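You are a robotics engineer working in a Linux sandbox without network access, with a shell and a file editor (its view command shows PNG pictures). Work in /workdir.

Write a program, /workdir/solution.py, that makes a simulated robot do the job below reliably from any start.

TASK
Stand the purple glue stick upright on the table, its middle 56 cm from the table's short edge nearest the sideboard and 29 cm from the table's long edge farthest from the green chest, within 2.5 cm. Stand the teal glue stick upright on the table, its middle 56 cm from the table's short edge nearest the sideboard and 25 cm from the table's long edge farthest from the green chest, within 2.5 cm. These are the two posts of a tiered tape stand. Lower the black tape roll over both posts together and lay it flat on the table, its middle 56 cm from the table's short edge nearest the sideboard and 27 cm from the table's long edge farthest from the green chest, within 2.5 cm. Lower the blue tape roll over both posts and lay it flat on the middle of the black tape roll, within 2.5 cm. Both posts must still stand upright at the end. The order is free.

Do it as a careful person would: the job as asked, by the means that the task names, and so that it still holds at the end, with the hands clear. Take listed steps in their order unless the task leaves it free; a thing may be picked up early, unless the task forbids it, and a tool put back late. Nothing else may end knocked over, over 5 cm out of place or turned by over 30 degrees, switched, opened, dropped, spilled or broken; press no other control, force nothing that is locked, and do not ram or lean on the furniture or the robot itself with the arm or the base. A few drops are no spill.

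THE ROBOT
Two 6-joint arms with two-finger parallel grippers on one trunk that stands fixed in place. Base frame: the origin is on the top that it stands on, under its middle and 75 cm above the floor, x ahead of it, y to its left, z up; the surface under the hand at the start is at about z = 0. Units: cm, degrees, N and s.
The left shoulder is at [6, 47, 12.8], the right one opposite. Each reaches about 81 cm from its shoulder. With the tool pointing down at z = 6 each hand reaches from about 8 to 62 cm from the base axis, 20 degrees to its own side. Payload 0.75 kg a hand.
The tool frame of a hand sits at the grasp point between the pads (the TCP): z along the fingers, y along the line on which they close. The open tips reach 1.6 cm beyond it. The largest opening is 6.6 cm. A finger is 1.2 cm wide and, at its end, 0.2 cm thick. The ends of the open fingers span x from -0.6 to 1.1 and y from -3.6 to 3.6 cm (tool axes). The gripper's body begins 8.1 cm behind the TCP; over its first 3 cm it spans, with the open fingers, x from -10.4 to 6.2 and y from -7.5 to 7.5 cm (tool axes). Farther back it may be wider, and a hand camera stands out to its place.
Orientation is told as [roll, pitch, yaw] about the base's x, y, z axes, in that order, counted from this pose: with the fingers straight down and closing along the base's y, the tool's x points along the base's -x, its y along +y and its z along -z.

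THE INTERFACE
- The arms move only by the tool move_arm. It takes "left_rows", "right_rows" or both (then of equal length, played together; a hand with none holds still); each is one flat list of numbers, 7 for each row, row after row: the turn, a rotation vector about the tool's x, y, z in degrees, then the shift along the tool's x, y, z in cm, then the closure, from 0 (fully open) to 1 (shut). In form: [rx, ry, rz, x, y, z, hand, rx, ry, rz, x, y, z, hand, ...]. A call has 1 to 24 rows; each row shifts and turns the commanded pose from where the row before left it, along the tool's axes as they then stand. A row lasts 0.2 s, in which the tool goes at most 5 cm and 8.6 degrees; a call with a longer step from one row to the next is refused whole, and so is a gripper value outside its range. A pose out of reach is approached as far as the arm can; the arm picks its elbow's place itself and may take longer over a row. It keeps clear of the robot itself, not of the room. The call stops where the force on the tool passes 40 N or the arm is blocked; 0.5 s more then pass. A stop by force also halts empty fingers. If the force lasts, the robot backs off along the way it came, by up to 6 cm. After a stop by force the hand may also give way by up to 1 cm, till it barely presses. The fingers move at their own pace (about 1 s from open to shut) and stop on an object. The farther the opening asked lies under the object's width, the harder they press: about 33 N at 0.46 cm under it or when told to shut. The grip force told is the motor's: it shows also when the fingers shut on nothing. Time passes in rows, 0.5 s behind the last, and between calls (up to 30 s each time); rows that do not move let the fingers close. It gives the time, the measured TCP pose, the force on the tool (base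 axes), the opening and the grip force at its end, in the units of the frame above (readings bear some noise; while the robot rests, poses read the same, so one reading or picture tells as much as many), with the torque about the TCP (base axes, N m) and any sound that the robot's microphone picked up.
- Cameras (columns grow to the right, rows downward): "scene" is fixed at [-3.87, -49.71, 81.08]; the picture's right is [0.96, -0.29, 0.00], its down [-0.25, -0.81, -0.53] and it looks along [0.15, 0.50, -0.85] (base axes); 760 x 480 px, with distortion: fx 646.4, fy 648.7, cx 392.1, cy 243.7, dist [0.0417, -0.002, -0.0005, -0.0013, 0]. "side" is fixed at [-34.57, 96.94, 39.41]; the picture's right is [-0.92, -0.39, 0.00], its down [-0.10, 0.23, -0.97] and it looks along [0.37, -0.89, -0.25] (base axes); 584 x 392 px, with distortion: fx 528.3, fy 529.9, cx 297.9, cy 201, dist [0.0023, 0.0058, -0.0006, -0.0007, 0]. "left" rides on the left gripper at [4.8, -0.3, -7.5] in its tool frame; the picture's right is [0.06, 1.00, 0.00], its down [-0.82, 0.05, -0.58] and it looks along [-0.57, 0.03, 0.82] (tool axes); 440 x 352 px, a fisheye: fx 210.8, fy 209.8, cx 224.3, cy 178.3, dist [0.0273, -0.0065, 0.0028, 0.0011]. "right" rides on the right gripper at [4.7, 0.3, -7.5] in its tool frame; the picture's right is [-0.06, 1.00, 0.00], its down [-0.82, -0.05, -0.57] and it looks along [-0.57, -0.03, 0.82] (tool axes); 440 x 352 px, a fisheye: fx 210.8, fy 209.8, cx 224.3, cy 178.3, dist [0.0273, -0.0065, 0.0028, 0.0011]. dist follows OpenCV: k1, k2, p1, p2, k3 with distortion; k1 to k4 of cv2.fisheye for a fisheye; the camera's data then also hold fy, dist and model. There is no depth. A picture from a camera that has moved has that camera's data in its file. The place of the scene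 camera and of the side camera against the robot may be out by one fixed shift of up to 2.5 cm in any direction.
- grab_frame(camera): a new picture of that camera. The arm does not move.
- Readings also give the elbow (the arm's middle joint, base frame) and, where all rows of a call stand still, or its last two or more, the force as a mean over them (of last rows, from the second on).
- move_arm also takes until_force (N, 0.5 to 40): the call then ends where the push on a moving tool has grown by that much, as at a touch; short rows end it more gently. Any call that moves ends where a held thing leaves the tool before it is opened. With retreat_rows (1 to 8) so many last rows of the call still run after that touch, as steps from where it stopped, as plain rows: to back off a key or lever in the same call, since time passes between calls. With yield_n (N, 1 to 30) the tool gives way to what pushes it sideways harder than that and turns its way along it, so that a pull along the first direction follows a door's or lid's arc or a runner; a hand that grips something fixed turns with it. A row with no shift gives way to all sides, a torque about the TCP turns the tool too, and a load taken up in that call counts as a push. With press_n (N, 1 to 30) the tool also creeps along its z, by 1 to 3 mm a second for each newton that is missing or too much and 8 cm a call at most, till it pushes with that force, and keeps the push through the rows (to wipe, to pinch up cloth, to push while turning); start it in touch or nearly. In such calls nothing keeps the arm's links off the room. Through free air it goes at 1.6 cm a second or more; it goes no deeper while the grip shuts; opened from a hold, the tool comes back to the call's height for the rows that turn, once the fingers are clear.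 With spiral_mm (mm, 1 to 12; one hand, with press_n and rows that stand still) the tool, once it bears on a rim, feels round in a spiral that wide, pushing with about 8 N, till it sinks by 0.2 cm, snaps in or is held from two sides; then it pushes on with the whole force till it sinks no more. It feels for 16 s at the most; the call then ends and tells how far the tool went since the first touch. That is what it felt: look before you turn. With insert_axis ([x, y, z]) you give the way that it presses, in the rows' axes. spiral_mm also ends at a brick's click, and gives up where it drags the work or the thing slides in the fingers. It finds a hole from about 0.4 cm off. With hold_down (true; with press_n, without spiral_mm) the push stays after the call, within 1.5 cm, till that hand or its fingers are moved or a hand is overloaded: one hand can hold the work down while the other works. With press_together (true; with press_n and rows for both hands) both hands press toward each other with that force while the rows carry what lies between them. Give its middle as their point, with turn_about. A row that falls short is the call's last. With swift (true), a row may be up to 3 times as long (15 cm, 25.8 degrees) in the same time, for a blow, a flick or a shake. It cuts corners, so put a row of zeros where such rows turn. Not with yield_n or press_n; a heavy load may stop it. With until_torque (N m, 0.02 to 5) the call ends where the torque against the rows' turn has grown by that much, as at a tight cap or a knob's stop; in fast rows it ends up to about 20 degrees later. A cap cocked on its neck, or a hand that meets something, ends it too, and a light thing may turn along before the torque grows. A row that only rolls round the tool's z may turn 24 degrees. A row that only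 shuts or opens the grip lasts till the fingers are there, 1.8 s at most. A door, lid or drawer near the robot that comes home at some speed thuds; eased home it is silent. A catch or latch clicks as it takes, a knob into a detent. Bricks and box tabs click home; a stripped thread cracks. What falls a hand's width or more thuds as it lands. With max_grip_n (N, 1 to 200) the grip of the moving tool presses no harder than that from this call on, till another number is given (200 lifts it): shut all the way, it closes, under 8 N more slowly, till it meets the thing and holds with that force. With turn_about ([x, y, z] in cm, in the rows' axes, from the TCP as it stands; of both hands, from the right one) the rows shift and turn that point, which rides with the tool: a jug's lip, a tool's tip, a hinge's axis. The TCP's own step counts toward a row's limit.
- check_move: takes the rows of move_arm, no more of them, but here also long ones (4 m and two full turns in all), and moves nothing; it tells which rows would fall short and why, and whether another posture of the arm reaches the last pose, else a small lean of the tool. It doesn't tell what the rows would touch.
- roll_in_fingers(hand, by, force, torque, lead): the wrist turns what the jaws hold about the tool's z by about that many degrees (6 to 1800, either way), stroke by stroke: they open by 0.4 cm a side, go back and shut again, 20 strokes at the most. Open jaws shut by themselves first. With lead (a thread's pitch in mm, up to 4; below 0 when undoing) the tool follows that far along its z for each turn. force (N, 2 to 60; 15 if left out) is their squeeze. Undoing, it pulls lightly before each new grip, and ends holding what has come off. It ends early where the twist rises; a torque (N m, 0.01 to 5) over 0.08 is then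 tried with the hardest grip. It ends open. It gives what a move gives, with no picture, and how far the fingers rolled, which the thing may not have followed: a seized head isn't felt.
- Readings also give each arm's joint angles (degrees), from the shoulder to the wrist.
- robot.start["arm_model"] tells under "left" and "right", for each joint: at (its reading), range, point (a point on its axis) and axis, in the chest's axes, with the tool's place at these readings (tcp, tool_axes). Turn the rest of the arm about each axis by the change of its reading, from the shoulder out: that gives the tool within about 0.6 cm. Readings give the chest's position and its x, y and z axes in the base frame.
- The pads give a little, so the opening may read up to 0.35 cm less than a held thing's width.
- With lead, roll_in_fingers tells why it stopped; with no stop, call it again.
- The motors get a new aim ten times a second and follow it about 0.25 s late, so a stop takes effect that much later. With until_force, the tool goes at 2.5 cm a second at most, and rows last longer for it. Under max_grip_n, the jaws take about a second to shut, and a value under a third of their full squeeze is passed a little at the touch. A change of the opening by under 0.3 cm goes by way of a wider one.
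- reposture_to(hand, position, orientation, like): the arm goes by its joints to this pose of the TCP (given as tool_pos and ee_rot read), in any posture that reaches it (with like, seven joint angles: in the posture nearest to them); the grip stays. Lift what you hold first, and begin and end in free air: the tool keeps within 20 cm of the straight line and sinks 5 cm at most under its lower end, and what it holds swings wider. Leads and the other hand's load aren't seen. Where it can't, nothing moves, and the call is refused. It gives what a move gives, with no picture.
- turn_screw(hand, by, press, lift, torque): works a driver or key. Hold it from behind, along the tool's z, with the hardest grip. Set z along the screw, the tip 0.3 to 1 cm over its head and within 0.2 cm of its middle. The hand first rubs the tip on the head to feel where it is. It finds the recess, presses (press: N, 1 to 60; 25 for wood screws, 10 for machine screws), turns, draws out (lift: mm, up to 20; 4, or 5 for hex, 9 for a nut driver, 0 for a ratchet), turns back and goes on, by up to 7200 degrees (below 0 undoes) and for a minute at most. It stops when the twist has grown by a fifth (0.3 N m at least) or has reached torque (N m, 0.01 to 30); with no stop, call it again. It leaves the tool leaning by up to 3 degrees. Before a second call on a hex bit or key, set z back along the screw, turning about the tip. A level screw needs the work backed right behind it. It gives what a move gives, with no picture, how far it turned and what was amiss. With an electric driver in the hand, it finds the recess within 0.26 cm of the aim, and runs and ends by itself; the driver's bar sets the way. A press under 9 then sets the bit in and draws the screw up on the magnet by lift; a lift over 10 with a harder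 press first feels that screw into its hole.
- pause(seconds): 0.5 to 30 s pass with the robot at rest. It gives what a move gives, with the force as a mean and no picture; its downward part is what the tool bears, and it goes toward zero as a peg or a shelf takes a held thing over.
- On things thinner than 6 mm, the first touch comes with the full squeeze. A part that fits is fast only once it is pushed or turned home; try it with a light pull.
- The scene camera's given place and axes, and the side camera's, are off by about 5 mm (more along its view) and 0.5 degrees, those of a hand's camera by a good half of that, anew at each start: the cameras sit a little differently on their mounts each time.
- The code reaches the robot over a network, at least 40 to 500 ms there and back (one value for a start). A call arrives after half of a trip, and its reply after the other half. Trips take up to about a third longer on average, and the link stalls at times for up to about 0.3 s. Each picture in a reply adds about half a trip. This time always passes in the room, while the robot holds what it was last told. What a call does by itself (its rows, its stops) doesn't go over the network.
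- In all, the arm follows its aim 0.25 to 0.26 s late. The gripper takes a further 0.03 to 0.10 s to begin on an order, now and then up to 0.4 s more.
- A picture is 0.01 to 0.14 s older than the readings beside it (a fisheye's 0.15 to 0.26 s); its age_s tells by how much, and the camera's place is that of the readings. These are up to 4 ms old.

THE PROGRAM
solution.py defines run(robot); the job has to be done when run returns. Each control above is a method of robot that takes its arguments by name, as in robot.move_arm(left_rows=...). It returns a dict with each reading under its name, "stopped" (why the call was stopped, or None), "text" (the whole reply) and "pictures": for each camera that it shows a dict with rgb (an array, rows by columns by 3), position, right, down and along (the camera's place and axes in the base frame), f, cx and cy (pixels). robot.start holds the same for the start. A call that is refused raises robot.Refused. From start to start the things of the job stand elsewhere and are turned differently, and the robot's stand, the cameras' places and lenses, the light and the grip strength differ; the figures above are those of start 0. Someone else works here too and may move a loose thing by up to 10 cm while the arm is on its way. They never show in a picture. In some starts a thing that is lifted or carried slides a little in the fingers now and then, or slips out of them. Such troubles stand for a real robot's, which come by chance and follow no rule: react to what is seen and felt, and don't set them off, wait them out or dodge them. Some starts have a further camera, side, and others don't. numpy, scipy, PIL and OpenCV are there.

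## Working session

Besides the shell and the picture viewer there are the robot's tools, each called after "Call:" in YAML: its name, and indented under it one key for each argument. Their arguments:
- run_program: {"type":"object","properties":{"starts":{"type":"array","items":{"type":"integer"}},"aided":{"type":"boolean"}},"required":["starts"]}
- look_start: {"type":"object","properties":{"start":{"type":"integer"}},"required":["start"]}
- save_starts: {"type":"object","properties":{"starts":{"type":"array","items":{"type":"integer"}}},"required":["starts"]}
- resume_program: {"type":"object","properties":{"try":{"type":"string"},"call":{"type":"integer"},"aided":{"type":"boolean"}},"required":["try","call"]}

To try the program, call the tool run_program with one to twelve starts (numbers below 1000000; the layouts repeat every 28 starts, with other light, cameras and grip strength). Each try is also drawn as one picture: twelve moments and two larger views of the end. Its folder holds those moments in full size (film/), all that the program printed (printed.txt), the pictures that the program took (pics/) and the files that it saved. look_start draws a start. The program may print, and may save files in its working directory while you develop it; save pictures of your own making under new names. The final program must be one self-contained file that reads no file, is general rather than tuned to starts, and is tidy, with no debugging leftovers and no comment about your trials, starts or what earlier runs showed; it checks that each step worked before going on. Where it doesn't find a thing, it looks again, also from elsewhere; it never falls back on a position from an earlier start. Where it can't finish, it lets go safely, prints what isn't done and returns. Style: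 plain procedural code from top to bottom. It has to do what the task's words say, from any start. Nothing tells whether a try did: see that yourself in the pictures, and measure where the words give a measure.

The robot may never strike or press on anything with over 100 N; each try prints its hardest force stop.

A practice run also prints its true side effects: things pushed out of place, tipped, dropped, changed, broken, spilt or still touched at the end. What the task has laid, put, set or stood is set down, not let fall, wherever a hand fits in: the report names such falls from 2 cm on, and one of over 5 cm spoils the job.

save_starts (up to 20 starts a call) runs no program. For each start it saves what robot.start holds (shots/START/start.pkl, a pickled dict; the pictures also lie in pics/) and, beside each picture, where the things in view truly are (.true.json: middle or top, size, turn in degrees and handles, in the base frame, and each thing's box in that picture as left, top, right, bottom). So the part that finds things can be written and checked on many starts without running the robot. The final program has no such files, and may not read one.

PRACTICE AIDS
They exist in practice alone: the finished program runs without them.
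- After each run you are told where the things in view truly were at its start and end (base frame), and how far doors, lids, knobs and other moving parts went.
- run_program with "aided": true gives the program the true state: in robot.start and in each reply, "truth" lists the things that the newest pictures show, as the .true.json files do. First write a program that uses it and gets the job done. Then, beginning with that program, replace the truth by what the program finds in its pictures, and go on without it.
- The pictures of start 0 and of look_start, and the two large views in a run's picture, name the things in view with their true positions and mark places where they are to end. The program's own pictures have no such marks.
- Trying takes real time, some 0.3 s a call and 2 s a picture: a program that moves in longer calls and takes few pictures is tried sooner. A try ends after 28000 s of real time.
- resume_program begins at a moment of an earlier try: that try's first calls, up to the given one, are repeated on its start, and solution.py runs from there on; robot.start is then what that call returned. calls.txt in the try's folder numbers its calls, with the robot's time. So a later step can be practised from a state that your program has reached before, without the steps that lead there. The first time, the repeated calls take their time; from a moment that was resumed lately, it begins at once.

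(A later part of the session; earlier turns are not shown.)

View /workdir/tmp/a.png

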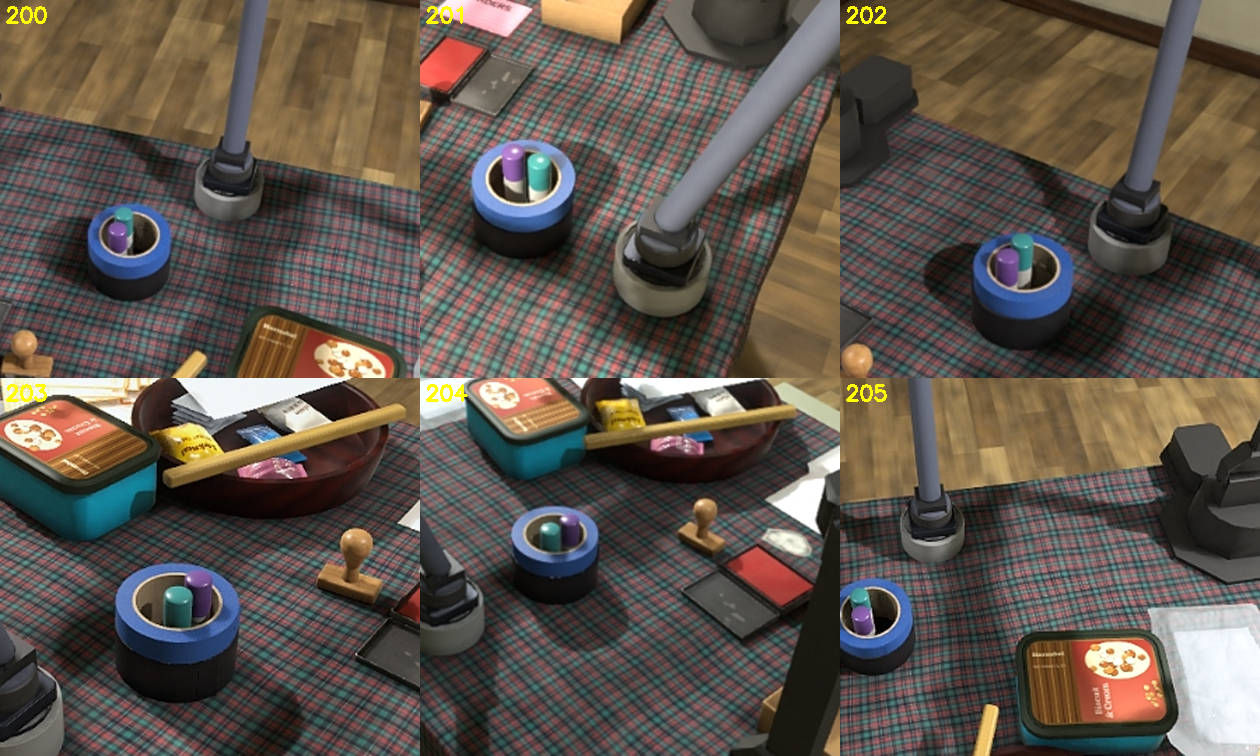

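Call:
run_program:
  starts: [206,207,208,209,210,211]

```text
start 206: the program ran to its end; ended at 358 s after 304 calls; force stops 0; side effects: none; picture: runs/018_start206/film.png
truly, at the start (base frame, cm): glue stick middle [31.1, -9.8, 4.9], turned 103.0 degrees; work table top [32.6, 14.2, 0.0], turned 90.0 degrees; glue stick middle [23.3, -6.4, 4.9], turned 16.0 degrees; duct tape middle [4.4, -23.4, 2.4], turned -32.0 degrees; masking tape middle [11.7, 16.1, 1.3], turned 62.0 degrees; wooden stick middle [48.8, 2.1, 7.0], turned 158.0 degrees; tub lid middle [32.0, 21.8, 7.4], turned 83.0 degrees; fruit bread pack middle [46.9, 2.7, 3.0], turned -135.0 degrees; cake pack middle [46.1, 14.7, 3.1], turned 150.0 degrees; ink pad middle [35.0, -24.0, 0.8], turned 90.0 degrees; index card middle [41.0, -38.0, 0.1], turned 178.0 degrees; ice cream tub middle [32.0, 21.8, 3.8], turned 83.0 degrees; rubber stamp middle [37.0, -13.0, 3.9], turned 100.0 degrees; wooden bowl middle [54.0, 9.8, 3.1], turned 90.0 degrees; wafer pack middle [54.8, 8.0, 2.0], turned 155.0 degrees; drink sachet middle [55.9, 18.6, 4.8], turned 89.0 degrees
truly, at the end (base frame, cm): glue stick middle [18.5, -6.7, 4.9], turned 103.0 degrees; work table top [32.6, 14.2, 0.0], turned 90.0 degrees; glue stick middle [15.7, -6.7, 4.9], turned 16.0 degrees; duct tape middle [17.0, -5.4, 2.4], turned -32.0 degrees; masking tape middle [17.1, -5.6, 6.1], turned 62.0 degrees; pressed-flat bag blank middle [50.5, 41.1, 1.2], its own corners [[60.0, 39.7, 1.7], [47.6, 50.3, 1.0], [40.9, 42.4, 0.5], [53.3, 31.9, 1.1]], 100% lying open; pressed-flat bag blank middle [52.6, 40.8, 1.5], its own corners [[61.8, 37.9, 1.9], [51.3, 50.4, 1.5], [43.5, 43.8, 0.9], [53.9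, 31.3, 1.4]], 100% lying open; top blank of the fanned pile middle [54.8, 42.6, 1.9], its own corners [[62.3, 37.5, 2.1], [53.8, 49.8, 1.9], [54.2, 51.8, 2.0], [63.4, 38.3, 2.2]], 52% lying open; pressed-flat bag blank middle [55.2, 42.3, 1.8], its own corners [[64.3, 38.9, 2.0], [54.5, 51.9, 1.8], [46.2, 45.7, 1.3], [56.0, 32.7, 1.6]], 100% lying open; pressed-flat bag blank middle [55.4, 40.9, 1.6], its own corners [[64.6, 38.1, 1.8], [54.0, 50.4, 1.6], [46.2, 43.7, 1.0], [56.8, 31.3, 1.3]], 100% lying open; index card middle [41.0, -38.0, 0.1], turned 178.0 degrees; plain paper slip middle [32.8, 41.6, 0.1], its own corners [[39.0, 34.8, 0.1], [41.1, 45.6, 0.1], [26.6, 48.4, 0.1], [24.5, 37.6, 0.1]], 100% lying open; clear plastic bag middle [31.7, 41.4, 0.8], its own corners [[38.5, 31.2, 0.0], [40.5, 50.2, 0.0], [20.0, 50.7, 0.2], [18.3, 34.5, 0.2]], 100% lying open; pressed-flat bag blank middle [57.2, 40.8, 1.3], its own corners [[66.7, 39.1, 1.4], [54.8, 50.1, 1.4], [47.8, 42.6, 0.8], [59.7, 31.5, 1.0]], 100% lying open; plain paper slip middle [31.7, 41.8, 0.1], its own corners [[38.3, 35.3, 0.1], [39.8, 46.2, 0.1], [25.1, 48.3, 0.1], [23.6, 37.4, 0.1]], 100% lying open; pressed-flat bag blank middle [58.0, 39.4, 1.1], its own corners [[67.6, 38.7, 1.3], [54.5, 48.3, 1.2], [48.4, 40.0, 0.7], [61.5, 30.4, 0.8]], 100% lying open
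truly, parts that move: kitchen scale tare button slides from 0 (shut) to 2 (open) mm: -0 at the start, -0 to -0 on the way, -0 at the end
The tape stand is built.

start 207: the program ran to its end; ended at 439 s after 348 calls; force stops 0; side effects: none; picture: runs/018_start207/film.png
truly, at the start (base frame, cm): glue stick middle [28.3, -10.6, 4.9], turned -37.0 degrees; work table top [32.6, 14.2, 0.0], turned 90.0 degrees; glue stick middle [13.7, 6.0, 4.9], turned -115.0 degrees; duct tape middle [13.5, -30.1, 2.4], turned 159.0 degrees; masking tape middle [2.8, 21.3, 1.3], turned 77.0 degrees; wooden stick middle [48.8, 2.1, 7.0], turned 158.0 degrees; fruit bread pack middle [46.9, 2.7, 3.0], turned -135.0 degrees; tub lid middle [32.0, 21.8, 7.4], turned 83.0 degrees; cake pack middle [46.1, 14.7, 3.1], turned 150.0 degrees; ice cream tub middle [32.0, 21.8, 3.8], turned 83.0 degrees; rubber stamp middle [37.0, -13.0, 3.9], turned 100.0 degrees; ink pad middle [35.0, -24.0, 0.8], turned 90.0 degrees; index card middle [41.0, -38.0, 0.1], turned 178.0 degrees; wooden bowl middle [54.0, 9.8, 3.1], turned 90.0 degrees; wafer pack middle [54.8, 8.0, 2.0], turned 155.0 degrees; drink sachet middle [55.9, 18.6, 4.8], turned 89.0 degrees
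truly, at the end (base frame, cm): glue stick middle [18.4, -6.5, 4.9], turned -37.0 degrees; work table top [32.6, 14.2, 0.0], turned 90.0 degrees; glue stick middle [15.3, -6.5, 4.9], turned -115.0 degrees; duct tape middle [16.9, -5.4, 2.4], turned 163.0 degrees; masking tape middle [16.7, -5.5, 6.1], turned 121.0 degrees; pressed-flat bag blank middle [50.5, 41.1, 1.2], its own corners [[60.0, 39.7, 1.7], [47.6, 50.3, 1.0], [40.9, 42.4, 0.5], [53.3, 31.9, 1.1]], 100% lying open; pressed-flat bag blank middle [52.6, 40.8, 1.5], its own corners [[61.8, 37.9, 1.9], [51.3, 50.4, 1.5], [43.5, 43.8, 0.9], [53.9, 31.3, 1.4]], 100% lying open; top blank of the fanned pile middle [54.8, 42.6, 1.9], its own corners [[62.3, 37.5, 2.1], [53.8, 49.8, 1.9], [54.2, 51.8, 2.0], [63.4, 38.3, 2.2]], 52% lying open; pressed-flat bag blank middle [55.2, 42.3, 1.8], its own corners [[64.3, 38.9, 2.0], [54.5, 51.9, 1.8], [46.2, 45.7, 1.3], [56.0, 32.7, 1.6]], 100% lying open; index card middle [41.0, -38.0, 0.1], turned 178.0 degrees; pressed-flat bag blank middle [55.4, 40.9, 1.6], its own corners [[64.6, 38.1, 1.8], [54.0, 50.4, 1.6], [46.2, 43.7, 1.0], [56.8, 31.3, 1.3]], 100% lying open; plain paper slip middle [32.8, 41.6, 0.1], its own corners [[39.0, 34.8, 0.1], [41.1, 45.6, 0.1], [26.6, 48.4, 0.1], [24.5, 37.6, 0.1]], 100% lying open; clear plastic bag middle [31.7, 41.4, 0.8], its own corners [[38.5, 31.2, 0.0], [40.5, 50.2, 0.0], [20.0, 50.7, 0.2], [18.3, 34.5, 0.2]], 100% lying open; pressed-flat bag blank middle [57.2, 40.8, 1.3], its own corners [[66.7, 39.1, 1.4], [54.8, 50.1, 1.4], [47.8, 42.6, 0.8], [59.7, 31.5, 1.0]], 100% lying open; plain paper slip middle [31.7, 41.8, 0.1], its own corners [[38.3, 35.3, 0.1], [39.8, 46.2, 0.1], [25.1, 48.3, 0.1], [23.6, 37.4, 0.1]], 100%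 lying open; plain paper slip middle [30.6, 42.0, 0.0], its own corners [[37.5, 35.9, 0.0], [38.4, 46.8, 0.1], [23.7, 48.1, 0.0], [22.7, 37.2, 0.0]], 100% lying open
truly, parts that move: kitchen scale tare button slides from 0 (shut) to 2 (open) mm: -0 at the start, -0 to -0 on the way, -0 at the end
The tape stand is built.

start 208: the program ran to its end; ended at 1492 s after 1137 calls; force stops 0; side effects: none; picture: runs/018_start208/film.png
truly, at the start (base frame, cm): glue stick middle [28.8, -12.8, 4.9], turned 120.0 degrees; work table top [32.6, 14.2, 0.0], turned 90.0 degrees; glue stick middle [23.0, -5.4, 4.9], turned 176.0 degrees; duct tape middle [4.3, -21.9, 2.4], turned -131.0 degrees; masking tape middle [8.6, 15.1, 1.3], turned 147.0 degrees; wooden stick middle [48.8, 2.1, 7.0], turned 158.0 degrees; fruit bread pack middle [46.9, 2.7, 3.0], turned -135.0 degrees; rubber stamp middle [37.0, -13.0, 3.9], turned 100.0 degrees; cake pack middle [46.1, 14.7, 3.1], turned 150.0 degrees; tub lid middle [32.0, 21.8, 7.4], turned 83.0 degrees; ink pad middle [35.0, -24.0, 0.8], turned 90.0 degrees; index card middle [41.0, -38.0, 0.1], turned 178.0 degrees; ice cream tub middle [32.0, 21.8, 3.8], turned 83.0 degrees; wooden bowl middle [54.0, 9.8, 3.1], turned 90.0 degrees; wafer pack middle [54.8, 8.0, 2.0], turned 155.0 degrees; packing box middle [26.0, -49.0, 2.5], turned 92.0 degrees
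truly, at the end (base frame, cm): glue stick middle [18.6, -6.5, 4.9], turned 124.0 degrees; work table top [32.6, 14.2, 0.0], turned 90.0 degrees; glue stick middle [15.7, -6.4, 4.9], turned 153.0 degrees; duct tape middle [26.2, -33.9, 2.9], turned -14.0 degrees; masking tape middle [17.7, -23.2, 1.3], turned 137.0 degrees; pressed-flat bag blank middle [50.4, 41.1, 1.2], its own corners [[60.0, 39.8, 1.7], [47.6, 50.3, 1.0], [40.9, 42.5, 0.5], [53.3, 31.9, 1.1]], 100% lying open; pressed-flat bag blank middle [52.6, 40.8, 1.5], its own corners [[61.8, 37.9, 1.9], [51.3, 50.4, 1.5], [43.5, 43.8, 0.9], [53.9, 31.3, 1.4]], 100% lying open; top blank of the fanned pile middle [54.8, 42.6, 1.9], its own corners [[62.2, 37.6, 2.1], [53.7, 49.8, 1.9], [54.2, 51.8, 2.0], [63.4, 38.4, 2.2]], 52% lying open; pressed-flat bag blank middle [55.2, 42.3, 1.8], its own corners [[64.2, 38.9, 2.0], [54.4, 51.9, 1.8], [46.2, 45.7, 1.3], [56.0, 32.7, 1.6]], 100% lying open; pressed-flat bag blank middle [55.4, 40.9, 1.6], its own corners [[64.6, 38.1, 1.8], [54.0, 50.4, 1.6], [46.2, 43.7, 1.0], [56.8, 31.4, 1.3]], 100% lying open; index card middle [41.0, -38.0, 0.1], turned 178.0 degrees; plain paper slip middle [32.8, 41.6, 0.1], its own corners [[39.0, 34.8, 0.1], [41.1, 45.6, 0.1], [26.6, 48.4, 0.1], [24.5, 37.6, 0.1]], 100% lying open; clear plastic bag middle [31.7, 41.4, 0.8], its own corners [[38.5, 31.3, 0.0], [40.5, 50.2, 0.0], [19.9, 50.8, 0.2], [18.2, 34.5, 0.2]], 100% lying open; pressed-flat bag blank middle [57.2, 40.9, 1.3], its own corners [[66.7, 39.1, 1.4], [54.7, 50.2, 1.4], [47.8, 42.6, 0.8], [59.7, 31.5, 1.0]], 100% lying open; plain paper slip middle [31.7, 41.8, 0.1], its own corners [[38.2, 35.3, 0.1], [39.8, 46.2, 0.1], [25.1, 48.3, 0.1], [23.6, 37.4, 0.1]],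 100% lying open; plain paper slip middle [30.6, 42.0, 0.0], its own corners [[37.5, 35.9, 0.0], [38.4, 46.8, 0.1], [23.7, 48.1, 0.0], [22.7, 37.2, 0.0]], 100% lying open
truly, parts that move: kitchen scale tare button slides from 0 (shut) to 2 (open) mm: -0 at the start, -0 to -0 on the way, -0 at the end
Looking again: the black tape roll isn't where it was
Looking again: the black tape roll isn't where it was
Looking again: the black tape roll isn't where it was
Looking again: the black tape roll isn't where it was
Looking again: the black tape roll isn't where it was
Looking again: the black tape roll isn't where it was
Looking again: the black tape roll isn't where it was
Looking again: the black tape roll isn't where it was
Looking again: the black tape roll isn't where it was
Looking again: the black tape roll isn't where it was
Not done: black tape roll, blue tape roll

start 209: the program ran to its end; ended at 350 s after 298 calls; force stops 0; side effects: none; picture: runs/018_start209/film.png
truly, at the start (base frame, cm): glue stick middle [25.4, -14.8, 4.9], turned 64.0 degrees; work table top [32.6, 14.2, 0.0], turned 90.0 degrees; glue stick middle [23.5, -2.4, 4.9], turned -10.0 degrees; duct tape middle [12.5, -17.7, 2.4], turned -34.0 degrees; masking tape middle [8.6, 17.4, 1.3], turned -61.0 degrees; wooden stick middle [48.8, 2.1, 7.0], turned 158.0 degrees; fruit bread pack middle [46.9, 2.7, 3.0], turned -135.0 degrees; tub lid middle [32.0, 21.8, 7.4], turned 83.0 degrees; index card middle [41.0, -38.0, 0.1], turned 178.0 degrees; cake pack middle [46.1, 14.7, 3.1], turned 150.0 degrees; rubber stamp middle [37.0, -13.0, 3.9], turned 100.0 degrees; ink pad middle [35.0, -24.0, 0.8], turned 90.0 degrees; ice cream tub middle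 [32.0, 21.8, 3.8], turned 83.0 degrees; wooden bowl middle [54.0, 9.8, 3.1], turned 90.0 degrees; wafer pack middle [54.8, 8.0, 2.0], turned 155.0 degrees; packing box middle [26.0, -49.0, 2.5], turned 92.0 degrees
truly, at the end (base frame, cm): glue stick middle [18.6, -6.5, 4.9], turned 64.0 degrees; work table top [32.6, 14.2, 0.0], turned 90.0 degrees; glue stick middle [15.5, -6.4, 4.9], turned -10.0 degrees; duct tape middle [17.1, -5.3, 2.4], turned -17.0 degrees; masking tape middle [16.9, -5.4, 6.1], turned -61.0 degrees; pressed-flat bag blank middle [50.4, 41.1, 1.2], its own corners [[60.0, 39.8, 1.7], [47.6, 50.3, 1.0], [40.9, 42.5, 0.5], [53.3, 31.9, 1.1]], 100% lying open; pressed-flat bag blank middle [52.6, 40.8, 1.5], its own corners [[61.8, 37.9, 1.9], [51.3, 50.4, 1.5], [43.5, 43.8, 0.9], [53.9, 31.3, 1.4]], 100% lying open; top blank of the fanned pile middle [54.8, 42.6, 1.9], its own corners [[62.2, 37.6, 2.1], [53.7, 49.8, 1.9], [54.2, 51.8, 2.0], [63.4, 38.4, 2.2]], 52% lying open; pressed-flat bag blank middle [55.2, 42.3, 1.8], its own corners [[64.2, 38.9, 2.0], [54.4, 51.9, 1.8], [46.2, 45.7, 1.3], [56.0, 32.7, 1.6]], 100% lying open; pressed-flat bag blank middle [55.4, 40.9, 1.6], its own corners [[64.6, 38.1, 1.8], [54.0, 50.4, 1.6], [46.2, 43.7, 1.0], [56.8, 31.4, 1.3]], 100% lying open; index card middle [41.0, -38.0, 0.1], turned 178.0 degrees; plain paper slip middle [32.8, 41.6, 0.1], its own corners [[39.0, 34.8, 0.1], [41.1, 45.6, 0.1], [26.6, 48.4, 0.1], [24.5, 37.6, 0.1]], 100% lying open; clear plastic bag middle [31.7, 41.4, 0.8], its own corners [[38.5, 31.3, 0.0], [40.5, 50.2, 0.0], [19.9, 50.8, 0.2], [18.2, 34.5, 0.2]], 100% lying open; pressed-flat bag blank middle [56.0, 41.5, 1.4], its own corners [[65.4, 39.7, 1.6],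 [53.6, 50.9, 1.4], [46.5, 43.4, 0.8], [58.4, 32.2, 1.2]], 100% lying open; plain paper slip middle [31.7, 41.8, 0.1], its own corners [[38.2, 35.3, 0.1], [39.8, 46.2, 0.1], [25.1, 48.3, 0.1], [23.6, 37.4, 0.1]], 100% lying open; pressed-flat bag blank middle [57.2, 40.9, 1.3], its own corners [[66.7, 39.1, 1.4], [54.7, 50.2, 1.4], [47.8, 42.6, 0.8], [59.7, 31.5, 1.0]], 100% lying open
truly, parts that move: kitchen scale tare button slides from 0 (shut) to 2 (open) mm: -0 at the start, -0 to -0 on the way, -0 at the end
The tape stand is built.

start 210: the program ran to its end; ended at 368 s after 304 calls; force stops 0; side effects: none; picture: runs/018_start210/film.png
truly, at the start (base frame, cm): glue stick middle [18.7, -18.9, 4.9], turned 118.0 degrees; work table top [32.6, 9.2, 0.0], turned 90.0 degrees; glue stick middle [13.4, -0.4, 4.9], turned -110.0 degrees; duct tape middle [19.5, -34.3, 2.4], turned 79.0 degrees; masking tape middle [2.3, 14.0, 1.3], turned -110.0 degrees; tub lid middle [32.0, 16.8, 7.4], turned 83.0 degrees; wooden stick middle [48.8, -2.9, 7.0], turned 158.0 degrees; fruit bread pack middle [46.9, -2.3, 3.0], turned -135.0 degrees; rubber stamp middle [37.0, -18.0, 3.9], turned 100.0 degrees; ice cream tub middle [32.0, 16.8, 3.8], turned 83.0 degrees; cake pack middle [46.1, 9.7, 3.1], turned 150.0 degrees; packing box middle [26.0, -54.0, 2.5], turned 92.0 degrees; index card middle [41.0, -43.0, 0.1], turned 178.0 degrees; wooden bowl middle [54.0, 4.8, 3.1], turned 90.0 degrees; wafer pack middle [54.8, 3.0, 2.0], turned 155.0 degrees; ink pad middle [35.0, -29.0, 0.8], turned 90.0 degrees
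truly, at the end (base frame, cm): glue stick middle [18.5, -11.6, 4.9], turned 118.0 degrees; work table top [32.6, 9.2, 0.0], turned 90.0 degrees; glue stick middle [15.6, -11.5, 4.9], turned -109.0 degrees; duct tape middle [17.1, -10.3, 2.4], turned 78.0 degrees; masking tape middle [17.0, -10.6, 6.1], turned -77.0 degrees; index card middle [41.0, -43.0, 0.1], turned 178.0 degrees; top bag of the finished pile middle [49.8, 59.2, 2.1], its own corners [[56.4, 52.5, 1.8], [53.2, 68.5, 2.2], [43.1, 66.5, 2.2], [46.3, 50.5, 1.7]], 100% lying open; pressed-flat bag blank middle [50.4, 36.1, 1.2], its own corners [[60.0, 34.8, 1.7], [47.6, 45.3, 1.0], [40.9, 37.5, 0.5], [53.3, 26.9, 1.1]], 100% lying open; top blank of the fanned pile middle [54.8, 37.6, 1.9], its own corners [[62.2, 32.6, 2.1], [53.7, 44.8, 1.9], [54.2, 46.8, 2.0], [63.4, 33.4, 2.2]], 52% lying open; pressed-flat bag blank middle [52.6, 35.8, 1.5], its own corners [[61.8, 32.9, 1.9], [51.3, 45.4, 1.5], [43.5, 38.8, 0.9], [53.9, 26.3, 1.4]], 100% lying open; pressed-flat bag blank middle [55.2, 37.3, 1.8], its own corners [[64.2, 33.9, 2.0], [54.4, 46.9, 1.8], [46.2, 40.7, 1.3], [56.0, 27.7, 1.6]], 100% lying open; pressed-flat bag blank middle [55.4, 35.9, 1.6], its own corners [[64.6, 33.1, 1.8], [54.0, 45.4, 1.6], [46.2, 38.7, 1.0], [56.8, 26.4, 1.3]], 100% lying open; plain paper slip middle [32.8, 36.6, 0.1], its own corners [[39.0, 29.8, 0.1], [41.1, 40.6, 0.1], [26.6, 43.4, 0.1], [24.5, 32.6, 0.1]], 100% lying open; clear plastic bag middle [31.7, 36.4, 0.8], its own corners [[38.5, 26.3, 0.0], [40.5, 45.2, 0.0], [19.9, 45.8, 0.2], [18.2, 29.5, 0.2]], 100% lying open; plain paper slip middle [31.7, 36.8, 0.1], its own corners [[38.2, 30.3, 0.1], [39.8, 41.2, 0.1], [25.1, 43.3, 0.1], [23.6, 32.4,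 0.1]], 100% lying open; pressed-flat waffle bag middle [52.2, 61.4, 0.2], its own corners [[59.2, 54.8, 0.2], [55.1, 70.6, 0.2], [45.1, 68.0, 0.2], [49.2, 52.2, 0.2]], 100% lying open
truly, parts that move: stapler arm turns from 0 (shut) to 9 (open) degrees: -0 at the start, -0 to -0 on the way, -0 at the end; kitchen scale tare button slides from 0 (shut) to 2 (open) mm: -0 at the start, -0 to -0 on the way, -0 at the end
The tape stand is built.

start 211: the program ran to its end; ended at 483 s after 345 calls; force stops 0; side effects: none; picture: runs/018_start211/film.png
truly, at the start (base frame, cm): glue stick middle [27.6, -7.8, 4.9], turned -172.0 degrees; work table top [32.6, 14.2, 0.0], turned 90.0 degrees; glue stick middle [21.5, 4.5, 4.9], turned -26.0 degrees; duct tape middle [12.8, -21.9, 2.4], turned 137.0 degrees; masking tape middle [14.1, 19.7, 1.3], turned 131.0 degrees; tub lid middle [32.0, 21.8, 7.4], turned 83.0 degrees; rubber stamp middle [37.0, -13.0, 3.9], turned 100.0 degrees; ink pad middle [35.0, -24.0, 0.8], turned 90.0 degrees; wooden stick middle [48.8, 2.1, 7.0], turned 158.0 degrees; cake pack middle [46.1, 14.7, 3.1], turned 150.0 degrees; ice cream tub middle [32.0, 21.8, 3.8], turned 83.0 degrees; fruit bread pack middle [46.9, 2.7, 3.0], turned -135.0 degrees; index card middle [41.0, -38.0, 0.1], turned 178.0 degrees; wooden bowl middle [54.0, 9.8, 3.1], turned 90.0 degrees; wafer pack middle [54.8, 8.0, 2.0], turned 155.0 degrees; drink sachet middle [55.9, 18.6, 4.8], turned 89.0 degrees
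truly, at the end (base frame, cm): glue stick middle [18.6, -6.5, 4.9], turned -172.0 degrees; work table top [32.6, 14.2, 0.0], turned 90.0 degrees; glue stick middle [15.5, -6.4, 4.9], turned -25.0 degrees; duct tape middle [17.1, -5.4, 2.4], turned 136.0 degrees; masking tape middle [17.0, -5.3, 6.1], turned 134.0 degrees; pressed-flat bag blank middle [50.4, 41.1, 1.2], its own corners [[60.0, 39.8, 1.7], [47.6, 50.3, 1.0], [40.9, 42.5, 0.5], [53.3, 31.9, 1.1]], 100% lying open; pressed-flat bag blank middle [52.6, 40.8, 1.5], its own corners [[61.8, 37.9, 1.9], [51.3, 50.4, 1.5], [43.5, 43.8, 0.9], [53.9, 31.3, 1.4]], 100% lying open; top blank of the fanned pile middle [54.8, 42.6, 1.9], its own corners [[62.2, 37.6, 2.1], [53.7, 49.8, 1.9], [54.2, 51.8, 2.0], [63.4, 38.4, 2.2]], 52% lying open; pressed-flat bag blank middle [55.2, 42.3, 1.8], its own corners [[64.2, 38.9, 2.0], [54.4, 51.9, 1.8], [46.2, 45.7, 1.3], [56.0, 32.7, 1.6]], 100% lying open; pressed-flat bag blank middle [55.4, 40.9, 1.6], its own corners [[64.6, 38.1, 1.8], [54.0, 50.4, 1.6], [46.2, 43.7, 1.0], [56.8, 31.4, 1.3]], 100% lying open; pressed-flat bag blank middle [56.0, 41.5, 1.4], its own corners [[65.4, 39.7, 1.6], [53.6, 50.9, 1.4], [46.5, 43.4, 0.8], [58.4, 32.2, 1.2]], 100% lying open; index card middle [41.0, -38.0, 0.1], turned 178.0 degrees; plain paper slip middle [32.8, 41.6, 0.1], its own corners [[39.0, 34.8, 0.1], [41.1, 45.6, 0.1], [26.6, 48.4, 0.1], [24.5, 37.6, 0.1]], 100% lying open; clear plastic bag middle [31.7, 41.4, 0.8], its own corners [[38.5, 31.3, 0.0], [40.5, 50.2, 0.0], [19.9, 50.8, 0.2], [18.2, 34.5, 0.2]], 100% lying open; pressed-flat bag blank middle [57.2, 40.9, 1.3], its own corners [[66.7, 39.1, 1.4], [54.7, 50.2, 1.4], [47.8, 42.6, 0.8], [59.7, 31.5, 1.0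]], 100% lying open; plain paper slip middle [31.7, 41.8, 0.1], its own corners [[38.2, 35.3, 0.1], [39.8, 46.2, 0.1], [25.1, 48.3, 0.1], [23.6, 37.4, 0.1]], 100% lying open
truly, parts that move: kitchen scale tare button slides from 0 (shut) to 2 (open) mm: -0 at the start, -0 to -0 on the way, -0 at the end
The tape stand is built.
```

```bash
cd /workdir && ls && cat runs/018_start208/printed.txt && head -50 runs/018_start208/calls.txt
```

```text
__pycache__
build.py
cal.py
dev.py
ed.py
ev.sh
exp1.py
exp2.py
exp3.py
fm.py
fr.py
geo.py
hook_drop.py
hook_topple.py
kin.py
mkexp.sh
mont.py
pics
reg.py
replay.py
runs
shim.py
shots
solution.py
src
start0
stats.py
summ.py
t1.py
t10.py
t11.py
t12.py
t13.py
t14.py
t15.py
t16.py
t17.py
t18.py
t19.py
t2.py
t20.py
t21.py
t22.py
t23.py
t24.py
t25.py
t26.py
t27.py
t28.py
t29.py
t3.py
t4.py
t5.py
t6.py
t7.py
t8.py
t9.py
tmp
Looking again: the black tape roll isn't where it was
Looking again: the black tape roll isn't where it was
Looking again: the black tape roll isn't where it was
Looking again: the black tape roll isn't where it was
Looking again: the black tape roll isn't where it was
Looking again: the black tape roll isn't where it was
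Looking again: the black tape roll isn't where it was
Looking again: the black tape roll isn't where it was
Looking again: the black tape roll isn't where it was
Looking again: the black tape roll isn't where it was
Not done: black tape roll, blue tape roll
1 1.1 s pause
2 1.2 s grab_frame
3 3.3 s move_arm
4 4.1 s move_arm
5 8.1 s move_arm
6 8.9 s move_arm
7 10.0 s pause
8 10.1 s grab_frame
9 12.8 s move_arm
10 13.9 s pause
11 14.0 s grab_frame
12 15.1 s pause
13 15.2 s grab_frame
14 17.1 s move_arm
15 18.1 s pause
16 18.2 s grab_frame
17 19.4 s pause
18 19.5 s grab_frame
19 20.9 s move_arm
20 22.0 s pause
21 22.1 s grab_frame
22 23.3 s pause
23 23.3 s grab_frame
24 26.0 s move_arm
25 27.1 s pause
26 27.2 s grab_frame
27 32.3 s move_arm
28 33.4 s pause
29 33.5 s grab_frame
30 37.2 s move_arm
31 38.3 s pause
32 38.4 s grab_frame
33 39.5 s pause
34 39.6 s grab_frame
35 42.5 s move_arm
36 43.6 s pause
37 43.7 s grab_frame
38 44.8 s pause
39 44.9 s grab_frame
40 49.6 s move_arm
41 50.7 s pause
42 50.8 s grab_frame
43 54.1 s move_arm
44 55.2 s pause
45 55.3 s grab_frame
46 56.4 s pause
47 56.5 s grab_frame
48 59.4 s move_arm
49 60.5 s pause
50 60.5 s grab_frame
```

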